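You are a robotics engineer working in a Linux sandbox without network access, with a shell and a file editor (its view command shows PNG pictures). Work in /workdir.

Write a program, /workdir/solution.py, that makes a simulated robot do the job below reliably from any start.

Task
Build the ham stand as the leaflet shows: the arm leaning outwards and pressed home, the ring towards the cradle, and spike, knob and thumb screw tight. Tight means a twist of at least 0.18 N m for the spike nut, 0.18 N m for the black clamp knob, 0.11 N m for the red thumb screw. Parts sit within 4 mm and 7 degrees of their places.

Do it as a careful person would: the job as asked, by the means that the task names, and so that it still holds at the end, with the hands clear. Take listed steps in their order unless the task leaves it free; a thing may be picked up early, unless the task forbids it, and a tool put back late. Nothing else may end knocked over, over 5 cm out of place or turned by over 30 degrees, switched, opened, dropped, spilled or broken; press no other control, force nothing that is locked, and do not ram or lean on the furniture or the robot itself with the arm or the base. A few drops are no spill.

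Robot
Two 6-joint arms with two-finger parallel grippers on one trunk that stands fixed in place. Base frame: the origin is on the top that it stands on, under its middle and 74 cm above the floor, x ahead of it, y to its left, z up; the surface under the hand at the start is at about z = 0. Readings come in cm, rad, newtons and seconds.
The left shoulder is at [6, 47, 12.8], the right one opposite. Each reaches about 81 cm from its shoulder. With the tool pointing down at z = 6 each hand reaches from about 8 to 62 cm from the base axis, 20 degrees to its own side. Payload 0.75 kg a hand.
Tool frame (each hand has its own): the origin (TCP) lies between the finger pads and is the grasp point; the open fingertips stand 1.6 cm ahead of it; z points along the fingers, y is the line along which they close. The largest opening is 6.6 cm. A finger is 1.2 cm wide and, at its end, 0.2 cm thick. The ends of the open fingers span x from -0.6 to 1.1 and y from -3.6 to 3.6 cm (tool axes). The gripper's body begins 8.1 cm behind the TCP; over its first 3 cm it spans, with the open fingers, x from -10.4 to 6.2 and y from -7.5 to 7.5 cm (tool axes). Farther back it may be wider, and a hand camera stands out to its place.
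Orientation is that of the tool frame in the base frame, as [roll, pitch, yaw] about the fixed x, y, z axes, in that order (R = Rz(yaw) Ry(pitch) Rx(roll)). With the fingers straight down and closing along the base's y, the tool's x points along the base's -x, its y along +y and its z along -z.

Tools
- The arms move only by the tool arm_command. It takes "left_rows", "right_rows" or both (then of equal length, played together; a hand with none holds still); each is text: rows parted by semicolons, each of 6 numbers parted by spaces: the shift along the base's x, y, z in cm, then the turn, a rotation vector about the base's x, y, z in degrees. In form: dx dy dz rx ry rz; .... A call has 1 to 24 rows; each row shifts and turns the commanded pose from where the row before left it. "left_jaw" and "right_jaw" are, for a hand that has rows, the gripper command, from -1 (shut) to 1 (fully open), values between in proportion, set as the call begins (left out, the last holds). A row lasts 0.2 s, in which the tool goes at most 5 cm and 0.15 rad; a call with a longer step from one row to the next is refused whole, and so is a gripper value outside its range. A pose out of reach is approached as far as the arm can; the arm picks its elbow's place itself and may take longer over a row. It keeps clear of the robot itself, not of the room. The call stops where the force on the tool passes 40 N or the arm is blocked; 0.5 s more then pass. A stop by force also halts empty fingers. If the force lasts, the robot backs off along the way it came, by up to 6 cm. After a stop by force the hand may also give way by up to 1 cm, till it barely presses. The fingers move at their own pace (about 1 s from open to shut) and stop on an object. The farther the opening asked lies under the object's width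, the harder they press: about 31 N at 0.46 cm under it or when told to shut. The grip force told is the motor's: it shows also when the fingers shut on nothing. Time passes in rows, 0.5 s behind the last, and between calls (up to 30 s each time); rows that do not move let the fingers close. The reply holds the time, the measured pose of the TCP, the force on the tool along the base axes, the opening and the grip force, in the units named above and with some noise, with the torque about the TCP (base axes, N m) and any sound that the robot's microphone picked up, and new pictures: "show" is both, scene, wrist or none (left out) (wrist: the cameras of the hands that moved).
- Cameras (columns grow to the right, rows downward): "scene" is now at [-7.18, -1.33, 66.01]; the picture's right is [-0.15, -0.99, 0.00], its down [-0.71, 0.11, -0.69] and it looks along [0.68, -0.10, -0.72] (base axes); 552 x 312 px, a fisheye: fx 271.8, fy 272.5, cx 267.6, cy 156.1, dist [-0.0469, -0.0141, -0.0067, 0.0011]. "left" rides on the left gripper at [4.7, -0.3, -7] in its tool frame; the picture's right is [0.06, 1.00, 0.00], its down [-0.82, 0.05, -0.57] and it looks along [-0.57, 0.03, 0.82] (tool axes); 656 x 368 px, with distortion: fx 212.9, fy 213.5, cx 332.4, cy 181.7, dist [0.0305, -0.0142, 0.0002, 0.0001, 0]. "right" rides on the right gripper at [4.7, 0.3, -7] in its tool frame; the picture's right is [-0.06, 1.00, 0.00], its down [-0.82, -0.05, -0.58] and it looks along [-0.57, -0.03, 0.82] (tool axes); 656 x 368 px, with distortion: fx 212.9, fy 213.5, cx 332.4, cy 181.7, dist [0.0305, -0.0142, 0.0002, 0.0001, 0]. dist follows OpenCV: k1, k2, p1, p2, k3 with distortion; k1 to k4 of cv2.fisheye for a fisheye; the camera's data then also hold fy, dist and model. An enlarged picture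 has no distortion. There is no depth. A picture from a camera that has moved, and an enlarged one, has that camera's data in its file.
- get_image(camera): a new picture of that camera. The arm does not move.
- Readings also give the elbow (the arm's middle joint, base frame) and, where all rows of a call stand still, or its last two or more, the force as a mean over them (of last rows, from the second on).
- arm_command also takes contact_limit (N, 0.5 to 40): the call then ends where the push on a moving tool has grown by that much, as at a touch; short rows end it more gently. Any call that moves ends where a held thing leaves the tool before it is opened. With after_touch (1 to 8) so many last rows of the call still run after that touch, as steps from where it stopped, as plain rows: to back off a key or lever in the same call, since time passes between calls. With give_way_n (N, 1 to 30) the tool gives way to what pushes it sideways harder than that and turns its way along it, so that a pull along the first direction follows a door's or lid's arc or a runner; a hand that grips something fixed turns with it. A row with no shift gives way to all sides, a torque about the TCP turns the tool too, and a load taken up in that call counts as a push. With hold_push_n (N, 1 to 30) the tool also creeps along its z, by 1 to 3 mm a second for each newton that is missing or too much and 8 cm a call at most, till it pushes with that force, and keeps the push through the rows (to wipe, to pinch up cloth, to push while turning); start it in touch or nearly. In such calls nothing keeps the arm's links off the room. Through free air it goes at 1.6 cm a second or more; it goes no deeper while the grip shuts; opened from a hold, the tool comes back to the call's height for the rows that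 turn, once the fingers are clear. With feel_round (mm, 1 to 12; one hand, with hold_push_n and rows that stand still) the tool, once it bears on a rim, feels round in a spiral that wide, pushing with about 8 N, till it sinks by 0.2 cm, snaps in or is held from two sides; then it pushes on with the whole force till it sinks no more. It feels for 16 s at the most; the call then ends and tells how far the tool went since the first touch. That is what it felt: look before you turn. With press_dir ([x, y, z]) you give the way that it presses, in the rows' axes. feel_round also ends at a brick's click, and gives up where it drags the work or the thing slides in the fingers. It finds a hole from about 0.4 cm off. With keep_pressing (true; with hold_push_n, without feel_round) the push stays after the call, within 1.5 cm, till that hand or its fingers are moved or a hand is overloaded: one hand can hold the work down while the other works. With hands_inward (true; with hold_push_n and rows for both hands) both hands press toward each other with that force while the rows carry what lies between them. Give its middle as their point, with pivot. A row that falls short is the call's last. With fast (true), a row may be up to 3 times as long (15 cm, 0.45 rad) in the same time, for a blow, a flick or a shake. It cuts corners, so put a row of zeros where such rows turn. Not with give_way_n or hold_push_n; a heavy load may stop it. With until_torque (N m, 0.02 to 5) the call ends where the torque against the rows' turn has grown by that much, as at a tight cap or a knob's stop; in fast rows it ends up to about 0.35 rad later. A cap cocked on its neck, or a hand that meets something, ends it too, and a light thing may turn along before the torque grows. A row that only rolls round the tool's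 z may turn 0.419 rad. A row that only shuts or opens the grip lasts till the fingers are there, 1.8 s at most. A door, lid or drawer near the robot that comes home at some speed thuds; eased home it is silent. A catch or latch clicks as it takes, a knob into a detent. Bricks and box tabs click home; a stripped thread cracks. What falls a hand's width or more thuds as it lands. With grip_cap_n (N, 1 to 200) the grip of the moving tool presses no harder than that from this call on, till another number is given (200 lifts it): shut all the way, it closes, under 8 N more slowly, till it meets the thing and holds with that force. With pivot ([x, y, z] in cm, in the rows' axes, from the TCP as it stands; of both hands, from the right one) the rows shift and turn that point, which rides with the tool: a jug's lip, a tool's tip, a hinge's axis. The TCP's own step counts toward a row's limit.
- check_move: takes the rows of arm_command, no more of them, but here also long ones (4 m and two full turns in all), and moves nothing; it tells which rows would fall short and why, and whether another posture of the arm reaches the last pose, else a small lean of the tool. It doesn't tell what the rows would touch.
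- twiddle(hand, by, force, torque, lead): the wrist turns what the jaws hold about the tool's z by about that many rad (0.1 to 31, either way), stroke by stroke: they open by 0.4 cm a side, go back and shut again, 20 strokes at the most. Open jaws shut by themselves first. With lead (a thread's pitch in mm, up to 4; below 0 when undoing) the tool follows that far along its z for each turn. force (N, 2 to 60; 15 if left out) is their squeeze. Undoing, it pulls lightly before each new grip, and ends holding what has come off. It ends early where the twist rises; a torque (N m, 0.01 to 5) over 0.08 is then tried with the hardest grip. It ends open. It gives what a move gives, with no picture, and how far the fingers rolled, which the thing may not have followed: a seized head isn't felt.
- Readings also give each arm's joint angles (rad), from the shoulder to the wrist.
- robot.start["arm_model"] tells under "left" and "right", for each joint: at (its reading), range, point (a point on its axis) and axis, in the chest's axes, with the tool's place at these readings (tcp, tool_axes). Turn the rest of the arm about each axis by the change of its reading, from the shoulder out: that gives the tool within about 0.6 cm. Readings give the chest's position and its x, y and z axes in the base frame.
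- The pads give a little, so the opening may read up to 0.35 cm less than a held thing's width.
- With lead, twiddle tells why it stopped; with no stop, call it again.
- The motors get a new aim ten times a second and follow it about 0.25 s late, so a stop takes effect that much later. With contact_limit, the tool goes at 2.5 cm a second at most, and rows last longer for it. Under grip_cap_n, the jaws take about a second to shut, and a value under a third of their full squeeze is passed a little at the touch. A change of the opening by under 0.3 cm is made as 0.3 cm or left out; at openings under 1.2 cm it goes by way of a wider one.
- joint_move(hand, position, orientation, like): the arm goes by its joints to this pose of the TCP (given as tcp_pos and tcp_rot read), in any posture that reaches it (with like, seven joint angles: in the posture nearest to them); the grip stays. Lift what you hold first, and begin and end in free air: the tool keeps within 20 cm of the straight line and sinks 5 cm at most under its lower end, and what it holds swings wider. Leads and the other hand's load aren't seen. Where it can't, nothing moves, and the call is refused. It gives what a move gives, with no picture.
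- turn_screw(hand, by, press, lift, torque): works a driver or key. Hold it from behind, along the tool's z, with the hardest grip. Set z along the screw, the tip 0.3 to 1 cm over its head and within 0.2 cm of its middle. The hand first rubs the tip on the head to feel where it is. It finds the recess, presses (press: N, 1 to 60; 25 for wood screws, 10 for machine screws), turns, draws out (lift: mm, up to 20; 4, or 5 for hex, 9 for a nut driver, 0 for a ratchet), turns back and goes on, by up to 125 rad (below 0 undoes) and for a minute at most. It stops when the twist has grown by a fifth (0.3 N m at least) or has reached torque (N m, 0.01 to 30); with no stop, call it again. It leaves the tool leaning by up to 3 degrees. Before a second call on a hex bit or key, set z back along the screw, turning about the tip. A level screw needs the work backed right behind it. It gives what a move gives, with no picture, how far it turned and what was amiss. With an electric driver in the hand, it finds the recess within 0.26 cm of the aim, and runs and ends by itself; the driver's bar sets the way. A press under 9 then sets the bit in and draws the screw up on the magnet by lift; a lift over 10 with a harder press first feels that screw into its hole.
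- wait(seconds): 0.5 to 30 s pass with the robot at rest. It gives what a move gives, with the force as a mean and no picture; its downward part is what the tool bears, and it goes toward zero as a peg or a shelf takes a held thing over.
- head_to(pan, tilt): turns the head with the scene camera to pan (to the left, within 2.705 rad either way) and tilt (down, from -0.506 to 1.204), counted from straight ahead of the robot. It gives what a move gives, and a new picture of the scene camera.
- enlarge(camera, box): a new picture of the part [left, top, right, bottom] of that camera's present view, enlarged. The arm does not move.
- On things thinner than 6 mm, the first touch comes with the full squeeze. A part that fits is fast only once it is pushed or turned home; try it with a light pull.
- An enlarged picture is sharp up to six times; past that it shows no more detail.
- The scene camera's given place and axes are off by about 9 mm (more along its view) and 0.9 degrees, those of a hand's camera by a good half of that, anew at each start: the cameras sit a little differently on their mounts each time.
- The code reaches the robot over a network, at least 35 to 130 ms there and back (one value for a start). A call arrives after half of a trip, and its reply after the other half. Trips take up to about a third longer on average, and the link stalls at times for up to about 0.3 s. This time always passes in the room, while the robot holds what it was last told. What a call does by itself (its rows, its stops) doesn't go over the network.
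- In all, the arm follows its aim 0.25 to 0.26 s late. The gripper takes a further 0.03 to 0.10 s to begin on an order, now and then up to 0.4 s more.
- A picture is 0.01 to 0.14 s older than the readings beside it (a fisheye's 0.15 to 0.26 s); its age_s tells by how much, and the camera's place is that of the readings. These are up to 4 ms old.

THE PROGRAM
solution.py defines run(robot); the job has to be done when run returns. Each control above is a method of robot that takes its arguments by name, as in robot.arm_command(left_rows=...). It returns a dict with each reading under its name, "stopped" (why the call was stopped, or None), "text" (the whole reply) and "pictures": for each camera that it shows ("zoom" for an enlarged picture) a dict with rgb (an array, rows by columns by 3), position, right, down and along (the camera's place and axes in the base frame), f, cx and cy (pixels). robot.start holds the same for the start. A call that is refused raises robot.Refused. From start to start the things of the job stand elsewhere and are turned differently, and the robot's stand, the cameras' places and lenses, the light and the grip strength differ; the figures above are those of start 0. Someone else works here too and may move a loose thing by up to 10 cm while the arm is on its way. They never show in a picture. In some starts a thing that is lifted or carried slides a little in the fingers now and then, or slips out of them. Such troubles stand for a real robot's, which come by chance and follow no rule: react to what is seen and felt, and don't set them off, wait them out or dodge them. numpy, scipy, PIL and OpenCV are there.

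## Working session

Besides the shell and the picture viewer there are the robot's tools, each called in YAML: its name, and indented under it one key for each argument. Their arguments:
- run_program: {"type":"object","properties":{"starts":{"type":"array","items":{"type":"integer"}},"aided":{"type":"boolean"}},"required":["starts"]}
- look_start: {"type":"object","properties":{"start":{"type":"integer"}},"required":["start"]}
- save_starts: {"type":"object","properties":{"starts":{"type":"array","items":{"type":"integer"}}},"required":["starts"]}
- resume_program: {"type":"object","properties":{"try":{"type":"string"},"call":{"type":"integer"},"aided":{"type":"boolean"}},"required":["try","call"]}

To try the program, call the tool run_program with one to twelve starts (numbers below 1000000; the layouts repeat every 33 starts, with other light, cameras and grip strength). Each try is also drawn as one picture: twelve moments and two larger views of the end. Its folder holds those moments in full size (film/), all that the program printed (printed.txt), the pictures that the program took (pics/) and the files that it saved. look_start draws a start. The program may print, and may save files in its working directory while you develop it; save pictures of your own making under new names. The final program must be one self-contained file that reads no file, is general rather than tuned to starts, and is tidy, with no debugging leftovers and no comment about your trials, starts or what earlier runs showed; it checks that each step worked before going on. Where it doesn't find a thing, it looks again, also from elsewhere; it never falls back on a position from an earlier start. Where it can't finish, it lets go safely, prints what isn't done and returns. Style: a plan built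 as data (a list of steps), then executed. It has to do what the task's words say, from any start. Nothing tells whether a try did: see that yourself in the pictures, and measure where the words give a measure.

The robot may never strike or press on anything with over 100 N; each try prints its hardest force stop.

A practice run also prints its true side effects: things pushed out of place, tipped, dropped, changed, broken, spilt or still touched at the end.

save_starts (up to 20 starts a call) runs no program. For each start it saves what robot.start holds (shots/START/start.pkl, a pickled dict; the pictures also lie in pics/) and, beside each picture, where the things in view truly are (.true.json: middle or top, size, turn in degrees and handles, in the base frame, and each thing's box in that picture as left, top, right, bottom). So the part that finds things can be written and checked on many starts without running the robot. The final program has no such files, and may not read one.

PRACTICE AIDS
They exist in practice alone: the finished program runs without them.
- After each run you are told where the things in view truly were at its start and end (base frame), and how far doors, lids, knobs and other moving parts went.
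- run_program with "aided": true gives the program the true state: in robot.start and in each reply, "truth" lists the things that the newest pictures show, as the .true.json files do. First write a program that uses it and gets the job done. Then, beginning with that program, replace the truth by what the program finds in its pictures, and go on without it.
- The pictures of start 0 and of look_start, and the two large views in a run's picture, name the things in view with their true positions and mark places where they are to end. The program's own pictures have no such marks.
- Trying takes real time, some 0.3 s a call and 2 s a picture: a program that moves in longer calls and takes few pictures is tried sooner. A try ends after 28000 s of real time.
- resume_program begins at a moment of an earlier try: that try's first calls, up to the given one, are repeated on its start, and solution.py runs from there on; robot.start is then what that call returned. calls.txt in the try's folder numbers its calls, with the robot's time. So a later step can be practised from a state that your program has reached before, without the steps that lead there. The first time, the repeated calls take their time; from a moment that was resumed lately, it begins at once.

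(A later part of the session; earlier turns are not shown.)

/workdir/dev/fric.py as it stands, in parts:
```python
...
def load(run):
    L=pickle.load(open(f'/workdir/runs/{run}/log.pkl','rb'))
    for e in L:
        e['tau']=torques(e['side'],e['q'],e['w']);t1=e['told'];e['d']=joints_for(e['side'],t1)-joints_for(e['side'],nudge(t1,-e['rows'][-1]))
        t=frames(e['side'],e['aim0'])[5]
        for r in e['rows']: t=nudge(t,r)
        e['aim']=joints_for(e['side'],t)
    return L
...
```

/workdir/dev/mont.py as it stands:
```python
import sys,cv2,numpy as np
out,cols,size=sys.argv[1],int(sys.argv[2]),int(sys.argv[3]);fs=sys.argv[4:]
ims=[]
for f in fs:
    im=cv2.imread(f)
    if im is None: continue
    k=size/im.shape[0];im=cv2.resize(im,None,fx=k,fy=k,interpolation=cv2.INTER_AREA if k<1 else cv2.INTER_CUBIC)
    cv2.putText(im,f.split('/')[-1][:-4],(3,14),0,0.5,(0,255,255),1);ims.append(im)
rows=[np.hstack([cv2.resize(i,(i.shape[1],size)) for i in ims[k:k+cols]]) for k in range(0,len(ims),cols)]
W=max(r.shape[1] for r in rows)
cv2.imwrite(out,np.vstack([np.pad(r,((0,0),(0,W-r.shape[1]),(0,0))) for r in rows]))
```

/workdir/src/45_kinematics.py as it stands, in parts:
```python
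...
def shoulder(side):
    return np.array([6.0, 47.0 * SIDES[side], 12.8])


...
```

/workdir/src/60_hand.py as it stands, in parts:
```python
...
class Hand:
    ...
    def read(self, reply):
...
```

```bash
cd /workdir && cat dev/p.sh dev/log.py dev/dbg.py dev/ed.py; ls runs | tail -15; ls runs/027_start10 | head -20; grep -n "MARK\|mark\|: " runs/027_start10/printed.txt | grep -v "^.*  " | cut -c1-160 | tail -40
```

```text
#!/bin/bash
# p.sh RUN from to : printed lines between these call numbers (by marks)
awk -v a=$2 -v b=$3 '/^== mark/{n=$3+0} n>=a && n<b' /workdir/runs/$1/printed.txt | grep -v '^\.\.\.' | sed 's/stopped in row//; s/; the commanded pose.*//; s/  */ /g; s/\[ /[/g; s/== mark/=/' | cut -c1-${4:-120}
exec(open('/workdir/dev/tools.py').read())
np.set_printoptions(precision=2)
L=pickle.load(open(f'runs/{sys.argv[1]}/log.pkl','rb'));a,b=map(int,sys.argv[2:4])
for e in L:
    if a<=e['n']<=b: print(e['n'],e['side'][0],len(e['rows']),'cmd',e['rows'].sum(0)[:3],'at',e['told'][:3,3],'F',e['w'][:3].round(0),'T',e['w'][3:],'op',e['op'],e['o'] or '',(e['stopped'] or '')[:40])


# ---- development aids (not part of the final program)
import pickle, time, json, os
np.set_printoptions(precision=2, suppress=True, linewidth=220)
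STEP = [0]; SHOTS = [0]; CALLS = [0]; KEEP = True
class Counted:
    """counts the calls, and saves the world at marks so that a try can be resumed"""
    def __init__(self, robot): self.r = robot; self.start = robot.start; self.Refused = robot.Refused
    def __getattr__(self, n):
        f = getattr(self.r, n)
        def g(**k):
            CALLS[0] += 1; r = f(**k); self.last = r
            if r.get('stopped'): print('   STOPPED', r['stopped'][:110])
            for l in r.get('text', '').split('\n'):
                if 'sound' in l or 'heard' in l: print('   SOUND', CALLS[0], l)
            return r
        return g
def mark(w, tag):
    d = dict(world=w.world.__dict__, belief=w.belief.__dict__, hands={s: {k: v for k, v in h.__dict__.items() if k not in ('robot', 'world', 'reply', 'pair')} for s, h in w.hands.items()},
             wide={c: v.__dict__ for c, v in w.eyes.wide.items()}, extra={k: v for k, v in w.__dict__.items() if k not in ('robot', 'world', 'belief', 'hands', 'eyes', 'recover')}, calls=CALLS[0], shots=SHOTS[0])
    d['world'] = {k: v for k, v in d['world'].items() if k != 'belief'}
    d['world']['seats'] = {n: -1 if s is SEATS[n] else [t is s for t in LODGINGS[n]].index(True) for n, s in w.world.seats.items()}; d['step'] = STEP[0]
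    pickle.dump(d, open(f'mark_{CALLS[0]}.pkl', 'wb')); print(f'== mark {CALLS[0]}: {tag}', flush=True)
def restore(w, path):
    d = pickle.load(open(path, 'rb')); w.world.__dict__.update(d['world']); w.belief.__dict__.update(d['belief']); w.__dict__.update(d['extra'])
    w.world.seats = {n: SEATS[n] if s < 0 else LODGINGS[n][s] for n, s in w.world.seats.items()}; STEP[0] = d['step']
    for s, h in w.hands.items(): h.__dict__.update(d['hands'][s])
    for c, v in d['wide'].items(): w.eyes.wide[c] = View.__new__(View); w.eyes.wide[c].__dict__.update(v)
    CALLS[0] = d['calls']; SHOTS[0] = d['shots']
LAST = [0]; _match = Eyes.match
def match_dbg(self, view, shape, chain, blockers, *a, **k):
    prior = self.world.belief.locate(chain); r = _match(self, view, shape, chain, blockers, *a, **k)
    name = next((n for n, kind in KINDS.items() if kind.shape is shape), 'fingers')
    if a and r is not None and r.score < LAST[0] + 0.03: return r
    LAST[0] = -1 if r is None else r.score
    if not hasattr(view, 'n'):
        SHOTS[0] += 1; view.n = SHOTS[0]; view.im = (255 * (view.rgb[..., ::-1] / 255.) ** .7).astype('uint8'); view.k = 0
    if r is not None:
        ch = r.update[2]
        print(f'   #{view.n} {view.source} {name}{" WARY" * len(a)} sup {r.support:.2f} surp {r.surprise:.1f} d', ch[:3], (ch[3:] / DEG).round(1))
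        p = nudge(prior, ch); pts, _ = view.outline(shape, p, blockers, count=250)
        for a in view.project(apply(p, pts)):
            cv2.circle(view.im, (int(round(a[0] * 16)), int(round(a[1] * 16))), 12, [(255, 255, 0), (255, 0, 255), (0, 255, 255), (0, 255, 0)][view.k % 4], -1, cv2.LINE_AA, 4)
        view.k += 1; cv2.putText(view.im, f'#{view.n} {name} {r.support:.2f} {r.surprise:.1f}', (3, 14 * view.k), 0, .45, (255, 0, 0), 1)
        pickle.dump(dict(rgb=view.rgb, focal=view.focal, middle=view.middle, dist=view.dist, fisheye=view.fisheye, camera=view.camera, place=p, prior=prior, cov=r.update[1], name=name, source=view.source,
                         carrier=dict(self.world.carrier), places={n: self.world.place(n) for n in list(self.world.carrier) + list(SIDES)}, joints=dict(self.world.joints), openings=dict(self.world.openings)), open(f'v{view.n:03d}_{name}.pkl', 'wb')) if KEEP else None
    cv2.imwrite(f'v{view.n:03d}.jpg', view.im)
    return r
Eyes.match = match_dbg
def start_truth():
    s = int(os.getcwd().split('start')[-1].split('_')[0]) % 33
    return {t['name'].split()[-1]: t for c in ('scene', 'left', 'right') for t in json.load(open(f'/workdir/shots/{s}/pics/000_{c}.true.json'))['things']}
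def show(h):
    t=h.berth.place@h.spin@h.grasp.tool
    return '%s(%s%2.0f,%3.0f t%2.0f)'%(h.side[0],h.berth.seat.carrier[0]+' ' if h.berth.seat else '',*t[:2,3],np.degrees(np.arccos(np.clip(-t[2,2],-1,1))))
LOG = []
_send = Hand.send
def send_dbg(self, rows, opening=None, **o):
    before = dict(q0=self.joints, aim0=self.aim); r = _send(self, rows, opening, **o); p = self.reply; s = self.side
    LOG.append(dict(before, n=CALLS[0], side=s, rows=np.array(rows), opening=opening, o=o, q=self.joints, goal=self.goal, told=self.told, stopped=r, held=self.world.held_by(s),
                    w=np.r_[p[s + '_force'], p[s + '_ft_torque']], mean=p.get(s + '_mean force'), op=self.opening))
    return r
Hand.send = send_dbg
def dump(): pickle.dump(LOG, open('log.pkl', 'wb'))
def extra_text(r): return ' | '.join(l for l in r['text'].split('\n') if not l.startswith(('left_', 'right_', 'clock', 'chest', 'head')))
def resumed(robot, path):
    r = Counted(robot); r.start = pickle.load(open('/workdir/shots/0/start.pkl', 'rb')); w = Worker(r); restore(w, '/workdir/runs/' + path + '.pkl'); return w

_plan = plan_holds
def plan_holds(world, name, goals, avoid=()):
    t = time.process_time(); H = _plan(world, name, goals, avoid)
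    print(name, 'plan', ' '.join(show(h) for h in H[world.carrier[name] in SIDES:]), '%.0fs' % (time.process_time() - t)); return H
_drag = plan_drag
def plan_drag(world):
    d = _drag(world); print('drag', spare_reach(d.path[0]), d.handle[0], gap(d.path[-1], d.path[0]), show(d.hold), d.in_the_way); return d
_recognise = recognise
def recognise(world, eyes, chart, refuted=()):
    had = set(world.carrier); SHOTS[0] += 1
    pickle.dump(dict(chart=chart.__dict__, world={k: v for k, v in world.__dict__.items() if k not in ('belief', 'seats')}, belief=world.belief.__dict__), open(f'chart{SHOTS[0]:03d}.pkl', 'wb'))
    _recognise(world, eyes, chart, refuted); im = chart.rgb[..., ::-1].copy(); eyes.aimed(chart)
    for n in world.carrier:
        p = world.place(n); pts, _ = chart.outline(KINDS[n].shape, p, count=300)
        for a in chart.project(apply(p, pts)): cv2.circle(im, (int(a[0] * 16), int(a[1] * 16)), 10, (255, 255, 0) if n in had else (255, 0, 255), -1, cv2.LINE_AA, 4)
    cv2.imwrite(f'v{SHOTS[0]:03d}.jpg', im)
    print(f'   #{SHOTS[0]} chart', chart.source, *[f'{n}{world.middle(n).round(1)}' for n in world.carrier if n not in had], 'MISSING', [n for n in KINDS if n not in world.carrier])
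_anchor = Eyes.anchor
def anchor_dbg(self, view, s): print('%s %.2f;' % (s.name, s.score), end=' '); _anchor(self, view, s)
Eyes.anchor = anchor_dbg
for _n in ('pick', 'let_go'):
    def _wrapped(self, *a, _f=getattr(Worker, _n), _n=_n):
        r = _f(self, *a); mark(self, _n + ' ' + [x for x in a if isinstance(x, str)][0]); return r
    setattr(Worker, _n, _wrapped)
import traceback
def run(robot):
    w = resumed(robot, RESUME) if RESUME else Worker(Counted(robot)); notes = []; t0 = time.time()
    _recover = w.recover
    def recover(t): notes.append(f'{CALLS[0]}:{t}'[:90]); _recover(t)
    w.recover = recover
    try:
        for STEP[0] in range(STEP[0], len(PLAN)):
            step = PLAN[STEP[0]]
            if STEP[0] or RESUME: mark(w, 'begin ' + ' '.join(step))
            t = carry_out(w, step, (Trouble, robot.Refused))
            if t: notes.append(f'GAVE UP at {step}: {t}'); break
            if step == UNTIL: break
    except Exception:
        print(traceback.format_exc()); notes.append('CRASH ' + traceback.format_exc()[-300:])
    dump(); print('.' * 2500); print(f'calls {CALLS[0]} real {time.time() - t0:.0f} s', *notes, sep=' | ')
def sub(f,*pairs):
    p='/workdir/'+(f if '/' in f else __import__('glob').glob(f'/workdir/src/{f}*')[0][9:]);s=open(p).read()
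    for a,b in zip(pairs[::2],pairs[1::2]):
        assert s.count(a)==1,(s.count(a),a)
        s=s.replace(a,b)
    open(p,'w').write(s)
def between(f,a,b,new):
    """replaces from marker a up to (not including) marker b"""
    p='/workdir/'+(f if '/' in f else __import__('glob').glob(f'/workdir/src/{f}*')[0][9:]);s=open(p).read()
    assert s.count(a)==1,(s.count(a),a);i=s.index(a);j=s.index(b,i+1) if b else len(s)
    open(p,'w').write(s[:i]+new+s[j:])
025_start18
025_start8
026_start8
027_start0
027_start10
027_start12
027_start16
027_start17
027_start2
027_start21
027_start22
027_start3
027_start32
027_start6
027_start9
calls.txt
chart003.pkl
chart058.pkl
chart060.pkl
chart061.pkl
chart062.pkl
chart063.pkl
chart065.pkl
chart066.pkl
chart067.pkl
chart068.pkl
chart069.pkl
chart070.pkl
chart071.pkl
chart072.pkl
chart073.pkl
chart074.pkl
chart075.pkl
chart076.pkl
chart077.pkl
4:== mark 13: begin calibrate left
12:== mark 27: begin calibrate right
19:== mark 44: begin find_all
20:== mark 44: begin draw_base
21:== mark 44: begin fit dish
26:== mark 60: pick dish
34:== mark 82: let_go dish
35:== mark 82: begin fit spacer
40:== mark 96: pick spacer
49:== mark 114: let_go spacer
50:== mark 114: begin fit cradle
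55:== mark 124: pick cradle
65:== mark 145: let_go cradle
66:== mark 145: begin fit nut
72:== mark 158: pick nut
76:== mark 167: let_go nut
81:== mark 182: pick nut
89:== mark 197: let_go nut
90:== mark 197: begin tighten nut
103:== mark 263: begin fit arm
108:== mark 277: pick arm
118:== mark 294: let_go arm
123:== mark 310: pick arm
127:== mark 319: let_go arm
132:== mark 338: pick arm
141:== mark 354: let_go arm
142:== mark 354: begin press arm
145:press arm: the arm is not where it should be
149:press arm: the arm is not where it should be
157:press arm: the arm is not where it should be
172:press arm: the arm is nowhere to be seen
186:press arm: the arm is nowhere to be seen
192:press arm: the left hand was stopped: stopped in row 3 (left hand): the force on the tool passed its limit at 42 N (the readings are from after the stop); t
195:press arm: the left hand was stopped: stopped in row 1 (left hand): the force on the tool passed its limit at 45 N (the readings are from after the stop); t
```

```bash
cd /workdir && dev/p.sh 027_start10 263 400 150 | head -70; /workdir/dev/mont.py 2>/dev/null; python3 dev/log.py 027_start10 338 360
```

```text
= 263: begin fit arm
arm plan r(21,-43 t50) r(h 45,-26 t43) r(h 46,-26 t56) r(14, -9 t35) l(14, -9 t30) l(b 14, 14 t61) 6s
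 #40 right arm sup 0.75 surp 1.2 d [-0.07 0.08 0.08] [0.5 0.4 -0.2]
 #41 right arm sup 0.74 surp 1.5 d [-0.02 0.04 0.06] [0. 0.2 -0.1]
 #42 right arm sup 0.68 surp 0.3 d [-0.15 -0.02 -0.08] [-0.2 -0.5 0.7]
= 277: pick arm
arm plan r(h 45,-26 t43) r(h 46,-26 t56) r(14, -9 t35) l(14, -9 t30) l(b 14, 14 t61) 6s
 #43 right arm sup 0.73 surp 0.8 d [-0.03 0.04 -0.01] [0. 0.1 0.6]
 #43 right holder sup 0.95 surp 3.0 d [-0.35 0.29 0.29] [-0.1 0. 0.1]
 #44 scene holder sup 0.85 surp 2.0 d [-0.3 0.11 0.34] [0.2 -0. 0.1]
 #44 scene arm sup 0.74 surp 4.4 d [-0.2 -0.14 0.35] [1. 0.4 -0.3]
 arm through gate 2.25 [-0.15 -0.46 2.45] axis [0.6 1. ] yaw -0.1 F [2.5, -0.7, 9.1] op 3.14
 arm felt [-0.17 -0.19 0.5 ] axis [1.3 1.3] yaw -1.9 F [4.7, -0.2, 7.9] op 3.11
 arm down [-0.16 -0.22 0.5 ] axis [0.4 0.5] yaw -0.1 F [-9.1, -1.1, 14.9] op 3.11
 #45 right arm sup 0.71 surp 1.6 d [-0.07 -0.09 0.11] [-0.4 0.1 -2.3]
= 294: let_go arm
arm plan r(h 46,-25 t47) r( 8,-15 t45) l( 8,-15 t45) l(b 14, 14 t46) 2s
 #46 right arm sup 0.67 surp 2.6 d [-0.29 0.16 -0.11] [0.3 0.9 0.6]
 #47 right arm sup 0.62 surp 1.0 d [-0.02 0.03 0.02] [0. 0.1 0.2]
 #48 right arm sup 0.64 surp 0.6 d [-0.1 -0. 0.05] [-0.2 0.9 0.8]
= 310: pick arm
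arm plan r( 8,-15 t45) l( 8,-15 t45) l(b 14, 14 t46) 4s
 #49 right arm sup 0.64 surp 0.9 d [-0.05 -0.01 -0.01] [-0.1 -0. 0.1]
 #50 right arm sup 0.69 surp 0.9 d [0.01 0.03 -0.1 ] [0.2 -0.3 -0.1]
= 319: let_go arm
arm plan l( 8,-15 t45) l(b 14, 14 t46) 0s
 #51 left arm sup 0.62 surp 1.9 d [-0.26 0.13 0.07] [0. -0.1 -0.2]
 #52 left arm sup 0.61 surp 0.8 d [-0.02 0.02 0. ] [-0.1 -0.1 -0. ]
 #53 left arm sup 0.59 surp 0.3 d [-0.02 0.02 0.02] [-0.3 -0.1 -0.4]
= 338: pick arm
arm plan l(b 14, 14 t46) 0s
 #54 left arm sup 0.56 surp 0.6 d [0.03 0.02 -0.06] [0.1 -0.1 0.1]
 #54 left base sup 0.69 surp 1.2 d [0.08 0.17 -0.1 ] [0.2 -0.1 0. ]
 #55 scene base sup 0.81 surp 1.9 d [0.15 -0.07 -0.19] [0. 0.1 0. ]
 #55 scene arm sup 0.42 surp 2.1 d [-0.04 -0.13 0.23] [-0.2 -0.5 0.2]
 arm through gate 2.25 [0.02 -0.01 1.64] axis [-0.3 0. ] yaw -0.0 F [1.4, 0.3, 4.0] op 3.02
 arm down [0.02 0.07 0.28] axis [-0.1 -0.6] yaw 0.5 F [2.1, 5.1, 11.0] op 3.03
 #56 left arm sup 0.66 surp 1.3 d [-0. 0.16 0.02] [0.8 -0.3 -0.3]
= 354: let_go arm
= 354: begin press arm
 #57 left arm sup 0.06 surp 0.5 d [0. -0.04 0. ] [-0. 0.1 -0.1]
 #57 left arm WARY sup 0.16 surp 2.8 d [-0.09 0.02 -2.21] [-0.6 1. 1. ]
press arm: the arm is not where it should be
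arm 1.42; #58 chart left arm[4.5 18.3 1.7] MISSING []
arm plan l( 4, 19 t 0) l(14, -8 t 0) r(15, -7 t35) r(h 46,-26 t56) r(h 46,-25 t47) r( 8,-11 t45) l( 8,-11 t40) l(b 14, 14 t51) 6s
 #59 left arm sup 0.30 surp 1.2 d [0.01 0.01 0.07] [0.2 0.1 0.3]
press arm: the arm is not where it should be
 #60 chart left MISSING ['arm']
 #61 chart scene MISSING ['arm']
 #62 chart right MISSING ['arm']
arm 1.19; #63 chart left arm[7.8 17.3 1.7] MISSING []
arm plan l( 7, 18 t15) l(15, -8 t15) r(15, -8 t30) r(h 46,-26 t61) r(h 46,-25 t47) r( 8,-11 t45) l( 8,-11 t40) l(b 14, 14 t51) 6s
 #64 left arm sup 0.15 surp 0.2 d [-0. 0.02 -0. ] [-0. 0. 0.]
 #64 left arm WARY sup 0.42 surp 2.1 d [-0.47 -1.33 0.1 ] [-0.2 0.5 -6.6]
press arm: the arm is not where it should be
 #65 chart left MISSING ['arm']
 #66 chart scene MISSING ['arm']
 #67 chart right MISSING ['arm']
 #68 chart left MISSING ['arm']
 #69 chart right MISSING ['arm']
 #70 chart left MISSING ['arm']
 #71 chart right MISSING ['arm']
 #72 chart left MISSING ['arm']
 #73 chart right MISSING ['arm']
 #74 chart left MISSING ['arm']
 #75 chart right MISSING ['arm']
 #76 chart left MISSING ['arm']
 #77 chart right MISSING ['arm']
 #78 chart left MISSING ['arm']
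press arm: the arm is nowhere to be seen
339 l 7 cmd [2.72 5.61 5.87] at [10.78 -9.37  7.58] F [  4. -16.  -6.] T [-0.16 -0.16  0.19] op 3.02  
340 l 16 cmd [ 1.13 17.6   6.07] at [11.75  8.01 14.98] F [ 5. -9. -1.] T [ 0.13  0.17 -0.17] op 3.02  
341 l 3 cmd [-0.23  3.65 -1.05] at [11.65 11.63 14.16] F [ 4. -9. -2.] T [ 0.12  0.15 -0.17] op 3.02  
343 l 3 cmd [ 1.94  2.16 -0.55] at [13.66 13.83 13.64] F [ 5. -8. -2.] T [-0.01 -0.3   0.14] op 3.02  
345 l 1 cmd [ 0.25 -0.14 -0.98] at [13.82 13.77 13.23] F [ 2. -0.  4.] T [ 0.14  0.09 -0.29] op 3.02  
346 l 1 cmd [ 0.13 -0.4   0.41] at [13.86 13.65 13.13] F [-4.  7. -2.] T [ 0.    0.22 -0.18] op 3.02  
347 l 1 cmd [-0.43  0.53  0.08] at [13.69 13.76 13.13] F [ 4. -9. -4.] T [-0.02 -0.32  0.17] op 3.02  
348 l 1 cmd [ 0.47 -0.4   0.31] at [13.85 13.72 13.25] F [-2.  2. -5.] T [-0.07 -0.03  0.17] op 3.02  
349 l 1 cmd [-0.5   0.34 -0.37] at [13.6  13.79 13.1 ] F [ 5. -8. -2.] T [ 0.12  0.11 -0.28] op 3.02  
350 l 3 cmd [ 0.25  0.02 -1.39] at [13.75 13.77 12.21] F [1. 0. 4.] T [ 0.14  0.13 -0.28] op 3.02  
351 l 3 cmd [-0.08  0.08 -1.84] at [13.68 13.82 10.84] F [ 2.  5. 11.] T [ 0.33  0.28 -0.39] op 3.03  
352 l 1 cmd [0. 0. 0.] at [13.69 13.76 10.54] F [ 1. -0.  5.] T [ 0.05  0.22 -0.17] op 4.52  
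353 l 3 cmd [1.41 2.32 3.68] at [14.84 16.27 13.37] F [-0. -2. -7.] T [-0.11 -0.16  0.22] op 4.52  
355 l 2 cmd [1.48 2.55 3.32] at [16.44 18.76 16.53] F [ 1. -2. -7.] T [-0.09 -0.16  0.23] op 3.03  
356 l 16 cmd [-2.12 -0.09  7.66] at [14.42 18.78 24.71] F [-3.  7. -7.] T [-0.33 -0.05  0.  ] op 3.03  
357 l 3 cmd [-0.93 -5.37 -2.69] at [13.42 13.29 22.  ] F [-1.  8. -7.] T [-0.24  0.06  0.  ] op 3.03  
359 l 3 cmd [-1.49  0.08 -4.06] at [12.01 13.55 18.04] F [-2. 10. -4.] T [-0.23 -0.15 -0.01] op 6.6  
```

```bash
cd /workdir && grep -n "== mark" runs/027_start12/printed.txt | tail -8; tail -32 runs/027_start12/printed.txt | grep -v '^\.\.\.' | cut -c1-150; echo ------; dev/p.sh 027_start22 0 400 170 | head -90
```

```text
172:== mark 472: begin press arm
176:== mark 485: begin fit ring
181:== mark 498: pick ring
185:== mark 507: let_go ring
190:== mark 526: pick ring
199:== mark 541: let_go ring
200:== mark 541: begin fit washer
205:== mark 557: pick washer
   #77 right ring sup 0.74 surp 1.7 d [ 0.08 -0.01 -0.03] [ 0.1  0.  -0.1]
   #78 right ring sup 0.76 surp 1.9 d [-0.06  0.07  0.22] [ 0.4 -0.3  0.1]
== mark 507: let_go ring
ring plan l(35, -4 t15) l(a 32, 16 t15) 0s
   #79 left ring sup 0.77 surp 1.0 d [0.02 0.1  0.09] [ 0.  -0.2  0. ]
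   #80 left ring sup 0.77 surp 1.0 d [0.02 0.01 0.05] [ 0.  -0.  -0.1]
   #81 left ring sup 0.81 surp 0.1 d [-0.01  0.03  0.01] [0.1 0.  0. ]
== mark 526: pick ring
ring plan l(a 32, 16 t15) 0s
   #82 left ring sup 0.80 surp 0.2 d [ 0.    0.01 -0.  ] [-0.  0. -0.]
   #82 left arm sup 0.73 surp 1.4 d [0.01 0.05 0.11] [-0.2  0.2  0.2]
   ring through gate 2.68 [-0.09 -0.01  2.04] axis [0.1 0. ] yaw 0.1 F [8.7, -10.0, 4.0] op 1.83
   ring through gate 0.62 [-0.06  0.    0.09] axis [0.4 0.4] yaw -0.1 F [6.9, -8.8, 4.8] op 1.83
   ring down [-0.08 -0.03  0.06] axis [0.5 0.7] yaw -0.1 F [6.0, -9.5, 6.2] op 1.83
   #83 left ring sup 0.80 surp 4.2 d [0.13 0.26 0.79] [10.5 -9.1  0.1]
   #83 left ring WARY sup 0.80 surp 2.7 d [0.13 0.26 0.8 ] [10.5 -9.1  0.1]
== mark 541: let_go ring
== mark 541: begin fit washer
washer plan r(28,-30 t 0) r(10,-12 t 0) l(10,-12 t10) l(a 36, 20 t10) 7s
   #84 right washer sup 0.79 surp 1.5 d [ 0.19  0.02 -0.1 ] [ 1.  -0.6  0.7]
   #85 right washer sup 0.80 surp 1.5 d [0.03 0.03 0.  ] [ 0.7  0.9 -0.5]
   #86 right washer sup 0.67 surp 0.7 d [-0.04 -0.01  0.03] [-0.6  2.2  0.8]
== mark 557: pick washer
fit washer: no hand can bring the washer to its place
fit washer: no hand can bring the washer to its place
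fit washer: no hand can bring the washer to its place
fit washer: no hand can bring the washer to its place
fit washer: no hand can bring the washer to its place
fit washer: no hand can bring the washer to its place
fit washer: no hand can bring the washer to its place
calls 557 real 1298 s | 557:no hand can bring the washer to its place | 557:no hand can bring the washer to its place | 557:no hand can bring the wash
------
 #1 left fingers sup 0.82 surp 1.4 d [-0.79 0.05 -0.09] [-0.4 -0.3 -0.1]
 #2 right fingers sup 0.85 surp 1.7 d [-0.4 -0.48 0.85] [-0.2 0.1 -0.6]
leaflet 1.92; base 1.80; holder 1.74; arm 1.61; cradle 1.53; dish 1.51; ring 1.49; spacer 1.75; washer 1.73; knob 1.67; screw 1.49; nut 1.06; #3 chart scene leaflet[59.7 
= 13: begin calibrate left
 #4 left base sup 0.85 surp 1.8 d [1.11 0.58 0.4 ] [2.4 -3.2 -3.3]
 #4 left fingers sup 0.94 surp 3.3 d [-0.06 0.01 -0.02] [0.1 -0.1 0.1]
 #5 left base sup 0.88 surp 1.6 d [-0.12 0.18 -0.07] [0.3 -0.4 -0.3]
 #5 left fingers sup 0.93 surp 2.8 d [-0.05 0.01 0.03] [-0.1 0.3 0. ]
 #6 left base sup 0.89 surp 0.6 d [0.02 0.1 -0.12] [0. 0. 0.]
 #7 left base sup 0.82 surp 0.7 d [-0.02 0.01 0.01] [0. 0.1 0.1]
= 28: begin calibrate right
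 #8 right base sup 0.77 surp 3.2 d [-3.33 1.17 1.56] [0.9 0.3 4. ]
 #8 right fingers sup 0.89 surp 1.7 d [0.03 -0.01 -0.01] [0.2 0. -0.1]
 #9 right base sup 0.50 surp 3.3 d [0.49 -0.65 -1.47] [-2.1 0.9 -1.8]
 #9 right fingers sup 0.85 surp 2.4 d [-0.02 0.02 0.02] [0.1 0.3 -0.1]
 #10 right base sup 0.58 surp 1.0 d [0.06 0.14 -0.06] [0.1 -0.1 0. ]
 #10 right base WARY sup 0.86 surp 5.5 d [1.29 0.66 -0.86] [-1.3 -1. -1.3]
 #11 right base sup 0.85 surp 3.6 d [-0.12 0.12 -0.37] [0.7 -0.3 -0.9]
 #11 right base WARY sup 0.85 surp 2.0 d [-0.13 0.13 -0.38] [0.6 -0.3 -0.9]
= 47: begin find_all
= 47: begin draw_base
drag [10.8 -6.01 -8.92] 13.5 [-12.91 12.51 0. 0. 0. 0.13] r(42, -3 t20) ['cradle']
cradle plan l(20, 32 t 0) l(24, 36 t 0) 0s
 #12 left cradle sup 0.85 surp 1.4 d [0.1 -0.1 -0.05] [-0.6 0.2 0.1]
 #13 left cradle sup 0.84 surp 1.1 d [0.02 -0.02 -0.01] [-0.3 0.1 0.1]
 #14 left cradle sup 0.85 surp 0.3 d [-0.01 0.02 0.01] [-0.4 -0.1 0.4]
= 62: pick cradle
cradle plan l(24, 36 t 0) 0s
 #15 left cradle sup 0.84 surp 0.8 d [0.04 -0. -0. ] [0.1 0.1 -0. ]
 #16 left cradle sup 0.74 surp 0.5 d [0.01 0.04 -0.04] [0.1 -0.2 0. ]
= 72: let_go cradle
 #17 right base sup 0.41 surp 2.4 d [-0.44 -0.14 -0.07] [0.1 0. 0. ]
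 #17 right base WARY sup 0.77 surp 3.1 d [-0.52 0.18 -0.39] [0.4 1.5 0.6]
 #18 right base sup 0.79 surp 2.1 d [0.01 0.09 -0.22] [-0.1 -0.4 -0. ]
 STOPPED 15 (right hand): the arm was blocked
 #19 right base sup 0.84 surp 3.6 d [0.03 -1.37 -0.39] [-0.8 -0.8 1.8]
 #20 right base sup 0.85 surp 2.8 d [-0.36 0.14 -0.09] [0.4 0.4 0.7]
drag [11.07 -7.47 -9.46] 13.5 [-12.69 10.76 0. -0. -0. 0.11] r(42, -1 t20) []
 #21 right base sup 0.39 surp 1.5 d [-0.17 0.16 -0.03] [-0. 0.2 0. ]
 #21 right base WARY sup 0.78 surp 2.8 d [-0.4 -0.07 -0.33] [0. 0.5 0.9]
 #22 right base sup 0.82 surp 1.1 d [-0.01 0.1 -0.06] [0. -0.1 -0.2]
 STOPPED 16 (right hand): the arm was blocked
 #23 right base sup 0.81 surp 1.4 d [-0.25 -0.92 -0.12] [0. 0.1 2.4]
 #24 right base sup 0.91 surp 2.3 d [-0.05 -0.12 -0.18] [-0.1 -0.1 0.1]
drag [11.07 -8.41 -8.81] 13.5 [-14.3 9.45 0. -0. -0. 0.05] r(42, 0 t15) []
 #25 right base sup 0.80 surp 1.9 d [-0.1 0.21 -0.1 ] [0.1 0.2 0.1]
 #26 right base sup 0.78 surp 1.4 d [-0.07 0.07 -0.06] [0.1 0. -0. ]
 STOPPED 15 (right hand): the arm was blocked
 #27 right base sup 0.84 surp 3.1 d [-0.25 -0.63 -0.49] [-0.4 -0.1 1.6]
 #28 right base sup 0.89 surp 3.8 d [-0.11 -0.39 -0.39] [-0.6 -0.3 0.5]
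 #28 right base WARY sup 0.90 surp 2.7 d [-0.1 -0.39 -0.39] [-0.6 -0.4 0.6]
drag [10.97 -8.43 -8.67] -11.0 [-14.17 9.71 0. 0. 0. -0.03] l(20, 12 t 0) []
 #29 left base sup 0.43 surp 1.5 d [-0.07 0.07 0.14] [0. -0.1 0.3]
 #29 left base WARY sup 0.79 surp 1.6 d [-0.69 -1. 0.05] [0.1 0.2 0.4]
 #30 left base sup 0.82 surp 0.7 d [-0.03 0.02 0.04] [-0. -0. 0.]
 #31 left base sup 0.82 surp 1.3 d [-0.46 -0.12 -0.13] [0.2 0.1 -0.4]
 #32 left base sup 0.83 surp 1.3 d [0.01 -0.16 0.06] [-0.3 0.2 -0.1]
= 163: begin fit dish
dish plan l(54, 43 t 0) l(b 13, 22 t 0) 5s
 #33 left dish sup 0.03 surp 0.7 d [0. -0.18 0.04] [-0.2 0. -0.1]
fit dish: the dish is not where it should be
dish 1.88; #34 chart left dish[61.3 34.9 0.9] MISSING []
dish plan l(61, 40 t 0) l(b 13, 22 t 0) 5s
 #35 left dish sup 0.84 surp 1.6 d [0.07 -0.11 0.07] [0.5 0.2 -0.4]
 #36 left dish sup 0.82 surp 0.6 d [-0. 0.01 0. ] [0.1 0.1 -0. ]
 #37 left dish sup 0.78 surp 0.9 d [-0.17 0. 0.06] [0.4 -0.2 -1.7]
= 181: pick dish
dish plan l(b 13, 22 t 1) 0s
 #38 left dish sup 0.75 surp 1.1 d [0.01 0.02 -0.12] [-0.3 -0.6 0.1]
 #38 left base sup 0.77 surp 0.4 d [0.03 -0.03 0.01] [0. -0. 0.1]
 dish through gate 4.25 [-0.01 -0.17 3.65] axis [-0. 0.4] yaw -44.9 F [-0.4, -0.5, 4.0] op 0.28
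 dish through gate 3.16 [-0.02 -0.01 2.53] axis [-0.1 0.1] yaw -44.9 F [0.2, -0.6, 4.5] op 0.28
 dish down [-0.05 -0.1 0.13] axis [0.1 0.2] yaw -44.9 F [-1.2, 0.0, 19.4] op 0.28
 #39 left dish sup 0.82 surp 1.3 d [-0.1 -0.08 0.08] [-0. 0.4 0. ]
= 198: let_go dish
= 198: begin fit spacer
spacer plan l(30, 48 t 0) l(b 7, 21 t 0) 14s
 #40 left spacer sup 0.72 surp 2.3 d [0.17 -0.06 -0.08] [0.3 -1.7 -0.5]
 #41 left spacer sup 0.70 surp 1.4 d [-0. 0.01 -0.06] [0.5 -0.7 0.2]
 #42 left spacer sup 0.60 surp 0.6 d [0. 0.05 0.04] [1.1 0.3 -0.6]
= 211: pick spacer
spacer plan l(b 7, 21 t 1) 0s
 #43 left spacer sup 0.65 surp 1.1 d [-0.03 -0.03 -0.07] [0.1 1.3 -0. ]
 #43 left base sup 0.78 surp 0.8 d [0.07 -0.02 0.02] [0.1 -0. 0. ]
 #43 left dish sup 0.97 surp 0.3 d [-0.01 -0. 0.02] [-0.1 -0.1 -0.1]
 spacer through gate 3.85 [0.05 0.08 3.26] axis [-0.4 -0. ] yaw -75.5 F [-0.2, -1.6, 4.6] op 3.98
 spacer through gate 2.76 [0.13 -0.03 2.04] axis [0. -0.3] yaw -75.1 F [-0.6, -1.3, 5.0] op 3.98
 spacer down [0.02 -0.09 -0.02] axis [-0. 0.1] yaw -75.1 F [-0.8, 2.1, 16.4] op 3.98
 #44 left spacer sup 0.70 surp 0.7 d [-0.02 -0.07 0.01] [-0.2 0.2 0.1]
= 229: let_go spacer
```

```bash
cd /workdir && dev/p.sh 027_start22 229 900 170 | head -50; python3 dev/log.py 027_start22 72 150 | cut -c1-150 | awk 'NR<26'; echo; dev/p.sh 027_start3 0 900 140 | grep -v "^ #" | head -70
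```

```text
= 229: let_go spacer
= 229: begin fit cradle
cradle plan l(24, 36 t 5) l(b 7, 20 t 5) 0s
 #45 left cradle sup 0.75 surp 0.2 d [-0.02 0.02 0.01] [0. -0. 0.]
 #46 left cradle sup 0.75 surp 0.9 d [0.01 -0.01 0.04] [0. -0.2 -0. ]
 #47 left cradle sup 0.85 surp 0.3 d [0. -0.01 0.05] [0.1 -0.2 0.4]
= 239: pick cradle
cradle plan l(b 7, 20 t 5) 0s
 STOPPED 6 (left hand): the held thing left the tool
fit cradle: the cradle is not where it should be
cradle 1.66; #48 chart left cradle[24. 35.5 2.1] MISSING []
cradle plan l(24, 35 t 5) l(b 7, 20 t 5) 0s
 #49 left cradle sup 0.77 surp 0.9 d [0.04 0.01 0.03] [-0.1 -0.1 0.2]
 #50 left cradle sup 0.80 surp 0.8 d [-0.02 0. 0.01] [-0.1 -0.2 0. ]
 #51 left cradle sup 0.86 surp 0.5 d [0.03 -0.03 0.05] [-0.3 -0.2 0.7]
= 253: pick cradle
cradle plan l(b 7, 20 t 5) 0s
 #52 left cradle sup 0.90 surp 3.2 d [0.02 0.08 -0.33] [0.1 -0.3 -0.3]
 #52 left spacer sup 0.63 surp 0.8 d [-0.05 0.01 0.04] [-0.7 0.3 -0.2]
 #52 left dish sup 0.95 surp 0.5 d [0.01 0.03 0. ] [0.1 -0.1 0. ]
 cradle through gate 1.85 [0.06 -0.04 1.25] axis [0.2 -0.1] yaw 0.1 F [0.0, -1.5, 3.1] op 4.96
 cradle through gate 0.76 [0. 0. 0.15] axis [-0.3 0.2] yaw 0.1 F [-0.1, -0.7, 3.4] op 4.96
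 cradle down [-0.02 -0. 0.04] axis [-0.3 0.3] yaw 0.1 F [0.8, 0.5, 15.0] op 4.96
 #53 left cradle sup 0.88 surp 1.1 d [0.01 -0.06 0.1 ] [-0.3 0.3 0.1]
= 270: let_go cradle
= 270: begin fit nut
nut plan r(62,-63 t15) r(49,-52 t 0) r(50,-52 t35) r(27, -6 t55) l(26, -6 t 0) l(b 7, 21 t 0) 3s
 #54 right nut sup 0.21 surp 4.4 d [-1.29 -0.78 -0.01] [-0.2 0.2 -2. ]
 #54 right nut WARY sup 0.44 surp 2.4 d [-0.96 -1.55 0. ] [-0.1 0.1 19.4]
fit nut: the nut is not where it should be
nut 1.00; #55 chart right nut[62.4 -63.8 1.3] MISSING []
nut plan r(63,-64 t35) r(27, -6 t55) l(26, -6 t 0) l(b 7, 21 t 0) 2s
 #56 right nut sup 0.24 surp 1.5 d [-0.15 -0.04 -0.24] [0.1 -0.1 -0.1]
fit nut: the nut is not where it should be
 #57 chart right MISSING ['nut']
 #58 chart scene MISSING ['nut']
nut 1.06; #59 chart right nut[28.2 -35.8 1.3] MISSING []
fit nut: no hand can bring the nut to its place
fit nut: no hand can bring the nut to its place
fit nut: no hand can bring the nut to its place
fit nut: no hand can bring the nut to its place
fit nut: no hand can bring the nut to its place
calls 300 real 838 s | 167:the dish is not where it should be | 240:the cradle is not where it should be | 275:the nut is not where it should be | 283:the nut is not wher
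73 l 9 cmd [ 2.92 11.15 19.82] at [27.87 47.51 25.21] F [ 0. -1. -6.] T [-0.06 -0.18 -0.03] op 6.45  
74 l 3 cmd [-4.    3.29  6.71] at [24.1  50.78 32.26] F [ 0. -0. -6.] T [ 0.14 -0.18  0.07] op 6.45  
75 r 6 cmd [11.24  5.76 -2.77] at [ 34.78 -45.19  29.69] F [-6. -1. -5.] T [0.05 0.23 0.02] op 5.8  
76 r 16 cmd [  8.32  34.86 -16.56] at [ 43.25 -10.4   12.78] F [-8. -9. -0.] T [0.   0.04 0.01] op 5.8  
77 r 3 cmd [-3.15  7.02 -3.46] at [39.88 -3.66  9.26] F [-7. -9. -0.] T [-0.26  0.08 -0.02] op 5.8  
79 r 2 cmd [ 0.52  0.92 -2.42] at [40.46 -2.77  6.88] F [ -8. -10.  -0.] T [-0.24  0.07  0.03] op 5.8  
80 r 1 cmd [-0.46 -0.    1.07] at [40.3  -2.63  6.65] F [10. 13. -3.] T [-0.11  0.18  0.01] op 5.8  
81 r 1 cmd [0.09 0.33 0.77] at [40.35 -2.51  7.17] F [ 1.  0. -6.] T [ 0.15 -0.21  0.04] op 5.8  
82 r 1 cmd [-0.12 -0.45 -0.83] at [40.14 -2.52  6.8 ] F [10. 13. -2.] T [-0.29  0.06  0.06] op 5.8  
84 r 2 cmd [ 0.48  0.74 -2.61] at [40.69 -2.17  5.29] F [ -7. -10.   1.] T [-0.1   0.2  -0.02] op 5.8  
85 r 1 cmd [-0.27  0.01 -0.07] at [40.43 -2.    5.26] F [-5. -8.  0.] T [ 0.21 -0.08 -0.03] op 5.8  
86 r 1 cmd [ 0.3   0.18 -0.41] at [40.4  -1.82  4.77] F [ -8. -10.   1.] T [-0.22  0.07  0.04] op 5.8  
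87 r 1 cmd [0. 0. 0.] at [40.58 -1.75  4.75] F [-6. -6.  0.] T [-0.14 -0.59 -0.14] op 4.19 {'grip_cap_n': 200} 
88 r 24 cmd [-12.11  13.3   -0.  ] at [41.05  0.33  4.55] F [ 6. 10.  1.] T [-0.11  0.17  0.07] op 4.26  stopped in row 15 (right hand): the arm 
89 r 1 cmd [0. 0. 0.] at [41.03  0.26  4.5 ] F [-1. -0. -1.] T [ 0.16 -0.21  0.04] op 5.75  
90 r 3 cmd [-1.04 -1.11  4.35] at [40.36 -0.77  8.15] F [10. 14. -2.] T [ 0.15 -0.18  0.03] op 5.75  
91 r 12 cmd [-10.95   5.25  11.96] at [29.58  4.57 20.28] F [-2. -5. -5.] T [ 0.18 -0.17 -0.03] op 6.59  
92 r 3 cmd [-3.52  0.13  2.18] at [26.15  4.91 21.87] F [ 2.  4. -4.] T [ 0.15 -0.19 -0.07] op 6.59  
94 r 14 cmd [-0.43 -0.22 -1.62] at [25.49  4.48 21.38] F [2. 7. 4.] T [-0.16  0.15 -0.05] op 6.59  
95 r 16 cmd [-0.92  0.91  1.17] at [24.56  5.42 22.55] F [-0. -7. -4.] T [0.17 0.12 0.03] op 6.59  
96 r 3 cmd [-0.35  0.2   0.62] at [24.24  5.87 22.44] F [ 2. 19.  4.] T [-0.12  0.15 -0.11] op 6.59  
98 r 3 cmd [ 2.46 -0.45 -2.42] at [26.54  5.36 20.21] F [ 3. 20.  2.] T [-0.24 -0.06 -0.12] op 5.8  
99 r 16 cmd [11.75 -5.34 -9.94] at [38.23 -0.37 10.33] F [ 8. 13.  0.] T [-0.21  0.04  0.03] op 5.8  
100 r 3 cmd [ 2.21 -1.23 -1.42] at [40.47 -1.58  9.08] F [ 8. 11.  0.] T [-0.3   0.08  0.04] op 5.8  
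102 r 2 cmd [-0.04  0.45 -4.07] at [40.39 -1.11  6.29] F [-1. -1.  4.] T [-0.23  0.06  0.03] op 5.8  

leaflet 1.23; base 1.81; holder 1.81; cradle 1.66; arm 1.59; ring 1.53; dish 1.47; spacer 1.76; washer 1.64; knob 1.64; screw 1.59; nut 1.30
= 12: begin calibrate left
= 25: begin calibrate right
= 41: begin find_all
= 41: begin draw_base
drag [4.99 -0.32 -7.21] 13.5 [-2.1 23.99 0. -0. 0. -0.01] l(43, 10 t 0) ['dish']
dish plan l(45, 25 t 0) l( 9, 26 t 0) 0s
= 62: pick dish
dish plan l( 9, 28 t 0) 0s
= 70: let_go dish
 STOPPED 6 (left hand): the force on the tool passed its limit at 40 N (the readings are from after the 
drag [4.72 0.34 -6.63] 13.5 [-0.69 23.93 0. 0. -0. -0.05] l(42, 11 t 0) []
 STOPPED 7 (left hand): the force on the tool passed its limit at 40 N (the readings are from after the 
drag [4.47 1.87 -5.18] 13.5 [-0.8 23.91 0. 0. -0. -0.06] l(41, 12 t 0) []
 STOPPED 7 (left hand): the force on the tool passed its limit at 40 N (the readings are from after the 
drag [3.97 3.41 -3.7 ] 13.5 [-0.79 19.9 0. -0. 0. -0.06] l(40, 13 t 0) []
 STOPPED 11 (left hand): the force on the tool passed its limit at 40 N (the readings are from after the
drag [3.25 5.49 -1.69] 13.5 [-2.19 15.97 0. 0. 0. -0.01] l(38, 16 t 0) []
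 STOPPED 9 (left hand): the force on the tool passed its limit at 40 N (the readings are from after the 
draw_base: the base does not come within reach
drag [2.42 6.99 -0.25] 13.5 [-0.7 13.88 0. 0. -0. -0.05] l(37, 17 t 0) []
= 211: begin fit dish
dish plan l( 8, 28 t 0) l(b 34, 1 t 0) 3s
= 224: pick dish
dish plan l(b 34, 1 t 0) 0s
 dish through gate 4.25 [-0.01 0.18 3.66] axis [-0.1 -0.2] yaw -119.9 F [0.9, -1.8, 3.9] op 0.29
 dish through gate 3.16 [0.04 0.18 2.8 ] axis [0. 0.] yaw -119.5 F [3.7, -6.6, 8.7] op 0.32
 dish down [-0.01 0.07 0.08] axis [0.3 0.1] yaw -120.4 F [1.7, -1.2, 4.5] op 0.29
= 245: let_go dish
= 245: begin fit spacer
spacer plan l(20, 39 t 5) l(b 38, 4 t 5) 11s
= 258: pick spacer
spacer plan l(b 39, 4 t 5) 0s
 spacer through gate 3.85 [0.03 0.25 3.08] axis [-0.4 -0. ] yaw -59.9 F [15.6, -20.1, 0.4] op 3.97
 spacer through gate 2.76 [0. 0.04 2.22] axis [0. -0.] yaw -59.9 F [1.0, -0.9, 4.3] op 3.97
 spacer down [-0.07 0.01 0.06] axis [0.2 0.1] yaw -60.2 F [3.8, -3.8, 9.1] op 3.97
= 276: let_go spacer
= 276: begin fit cradle
cradle plan l(11, 14 t 5) l(b 39, 4 t 5) 0s
= 290: pick cradle
cradle plan l(b 39, 4 t 5) 0s
 cradle through gate 1.85 [-0.02 -0.02 1.61] axis [-0.2 0. ] yaw 0.2 F [12.2, -14.0, -1.2] op 4.93
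 cradle felt [-0.06 -0.01 0.05] axis [1.6 0.5] yaw 0.3 F [-8.3, 14.3, 6.2] op 4.96
 cradle down [-0.05 -0.04 -0.03] axis [0.1 -0.1] yaw 0.2 F [-15.9, 22.7, 12.1] op 4.96
= 302: let_go cradle
= 302: begin fit nut
nut plan l(22, 19 t40) l(20, 19 t50) l(20, 20 t 0) l(b 38, 4 t 0) 2s
= 315: pick nut
nut plan l(20, 17 t50) l(20, 18 t 0) l(b 38, 4 t 0) 2s
= 324: let_go nut
nut plan l(20, 18 t 0) l(b 38, 4 t 0) 1s
= 335: pick nut
nut plan l(b 39, 4 t 1) 0s
 nut through gate 1.05 [-0.16 -0.07 1.04] axis [0.5 0.5] yaw -105.0 F [0.8, 0.2, 9.0] op 2.46
fit nut: the nut does not go onto the base
nut plan l(b 38, 4 t 1) 0s
 nut through gate 1.05 [0.03 0.02 1.15] axis [0.8 0.3] yaw -104.9 F [2.8, -2.7, 13.9] op 2.43
fit nut: the nut does not go onto the base
nut plan l(b 39, 4 t 8) 0s
 nut through gate 1.05 [0.01 -0. 0.89] axis [0.3 -0.1] yaw -99.7 F [3.4, -3.7, 13.3] op 2.43
 STOPPED 3 (left hand): the force on the tool passed its limit at 61 N (the readings are from after the 
fit nut: the left hand was stopped: 3 (left hand): the force on the tool passed its limit at 61 N (the readings are from after the stop)
= 367: begin tighten nut
 stroke 5.75 h 0.78 T 0.05 op 2.5 2.5 False
 stroke 5.76 h 0.67 T 0.04 op 2.5 2.5 False
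 stroke 5.76 h 0.55 T -0.02 op 2.5 2.5 False
 stroke 5.75 h 0.45 T 0.05 op 2.5 2.5 False
 stroke 5.75 h 0.34 T 0.04 op 2.5 2.5 False
 stroke 5.76 h 0.22 T 0.02 op 2.5 2.5 False
 STOPPED 13 (left hand): the torque grew by the amount asked
```

```bash
cd /workdir && cat > dev/drags.py <<'E'
exec(open('/workdir/dev/tools.py').read())
import glob
np.set_printoptions(precision=2)
for f in sorted(glob.glob('runs/02[5-9]*/log.pkl')+glob.glob('runs/0[3-9]*/log.pkl')):
    if len(sys.argv)>1 and sys.argv[1] not in f: continue
    L=pickle.load(open(f,'rb'))
    for i,e in enumerate(L):
        if i and L[i-1]['o'].get('grip_cap_n')==200 and L[i-1]['opening']==0 and e['held'] is None and np.linalg.norm(e['rows'].sum(0)[:2])>1.5:
            a=L[i-1]['told'][:3,3];b=e['told'][:3,3];sh=shoulder(e['side']);r=(a-sh)[:2];d=e['rows'].sum(0)[:2];d/=np.linalg.norm(d)
            print(f[5:-8],e['n'],e['side'][0],len(e['rows']),'from',a.round(0),'cmd',e['rows'].sum(0)[:2].round(0),'got',(b-a).round(1),'rad %.2f lever %.0f'%(d@r/np.linalg.norm(r),abs(r[0]*d[1]-r[1]*d[0])),'F',e['w'][:3].round(0),'op',e['op'],(e['stopped'] or '')[11:14],(e['stopped'] or '').split(':')[-1][:22])
E
python3 dev/drags.py; grep -n "base" runs/027_start3/calls.txt | head -3; sed -n '80,84p' runs/027_start3/calls.txt | cut -c1-300; ls runs/027_start3 | grep -v "^v\|^mark\|^chart"
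```

```text
025_start18 61 r 17 from [ 36. -13.   5.] cmd [-6. -4.] got [-5.7 -3.6 -0.1] rad -0.97 lever 11 F [ 14.  21. -12.] op 3.6  
027_start12 107 l 24 from [38.  8.  4.] cmd [-2. 13.] got [-4.3 11.  -0.2] rad -0.85 lever 26 F [  6. -22. -10.] op 3.63  
027_start17 67 l 24 from [44. -3.  4.] cmd [-4. 16.] got [-0.5  1.3 -0.2] rad -0.92 lever 24 F [-15.  23.   0.] op 3.59 row  the force on the tool
027_start17 93 l 24 from [44. -1.  5.] cmd [-3. 15.] got [-4.3 13.3 -0.4] rad -0.90 lever 27 F [ 11. -22. -14.] op 3.62  
027_start22 88 r 24 from [41. -2.  5.] cmd [-12.  13.] got [ 0.5  2.1 -0.2] rad 0.18 lever 56 F [ 6. 10.  1.] op 4.26 row  the arm was blocked; 
027_start22 111 r 24 from [41. -0.  5.] cmd [-12.  11.] got [ 0.3  1.6 -0. ] rad 0.12 lever 58 F [-0.  1.  0.] op 4.26 row  the arm was blocked; 
027_start22 130 r 24 from [41.  1.  5.] cmd [-14.  10.] got [0.  0.2 0. ] rad -0.02 lever 60 F [ 6. 10.  7.] op 4.24 row  the arm was blocked; 
027_start22 152 l 24 from [20. 11.  5.] cmd [-13.   9.] got [-10.9   8.9   0.3] rad -0.83 lever 21 F [ 18. -20. -16.] op 1.04  
027_start3 79 l 24 from [43. 10.  5.] cmd [-1. 17.] got [-1.   0.8 -0.1] rad -0.76 lever 34 F [-14.  15.  -1.] op 4.22 row  the force on the tool
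027_start3 103 l 24 from [42. 10.  5.] cmd [ 0. 17.] got [-1.4  1.2 -0.1] rad -0.71 lever 36 F [-12.  12.   1.] op 4.22 row  the force on the tool
027_start3 124 l 24 from [40. 12.  4.] cmd [ 0. 17.] got [-1.2  1.  -0.1] rad -0.72 lever 35 F [-12.  10.   0.] op 4.22 row  the force on the tool
027_start3 152 l 24 from [39. 12.  4.] cmd [-0. 14.] got [-1.8  2.6 -0. ] rad -0.72 lever 33 F [-11.  12.   0.] op 4.22 row  the force on the tool
027_start3 176 l 24 from [38. 15.  4.] cmd [-2. 15.] got [-1.6  1.7 -0.1] rad -0.79 lever 28 F [-8.  9.  0.] op 4.22 row  the force on the tool
027_start3 200 l 24 from [37. 17.  5.] cmd [ 0. 13.] got [-1.4  9.7  0.1] rad -0.70 lever 31 F [ 10. -28. -10.] op 4.26  
027_start32 88 l 24 from [36. 16.  5.] cmd [-0. 18.] got [-1.4 14.3  0. ] rad -0.72 lever 30 F [ 10. -25. -12.] op 1.05  
027_start9 115 r 24 from [34. -6.  4.] cmd [-11.  -7.] got [-10.5  -7.4   0.6] rad -0.92 lever 19 F [ 14.  22. -11.] op 3.59  
80 145.6 s arm_command
81 146.8 s arm_command
82 148.0 s arm_command
83 149.2 s arm_command
84 149.3 s enlarge
calls.txt
film
film.png
log.pkl
pics
printed.txt
solution.py
```

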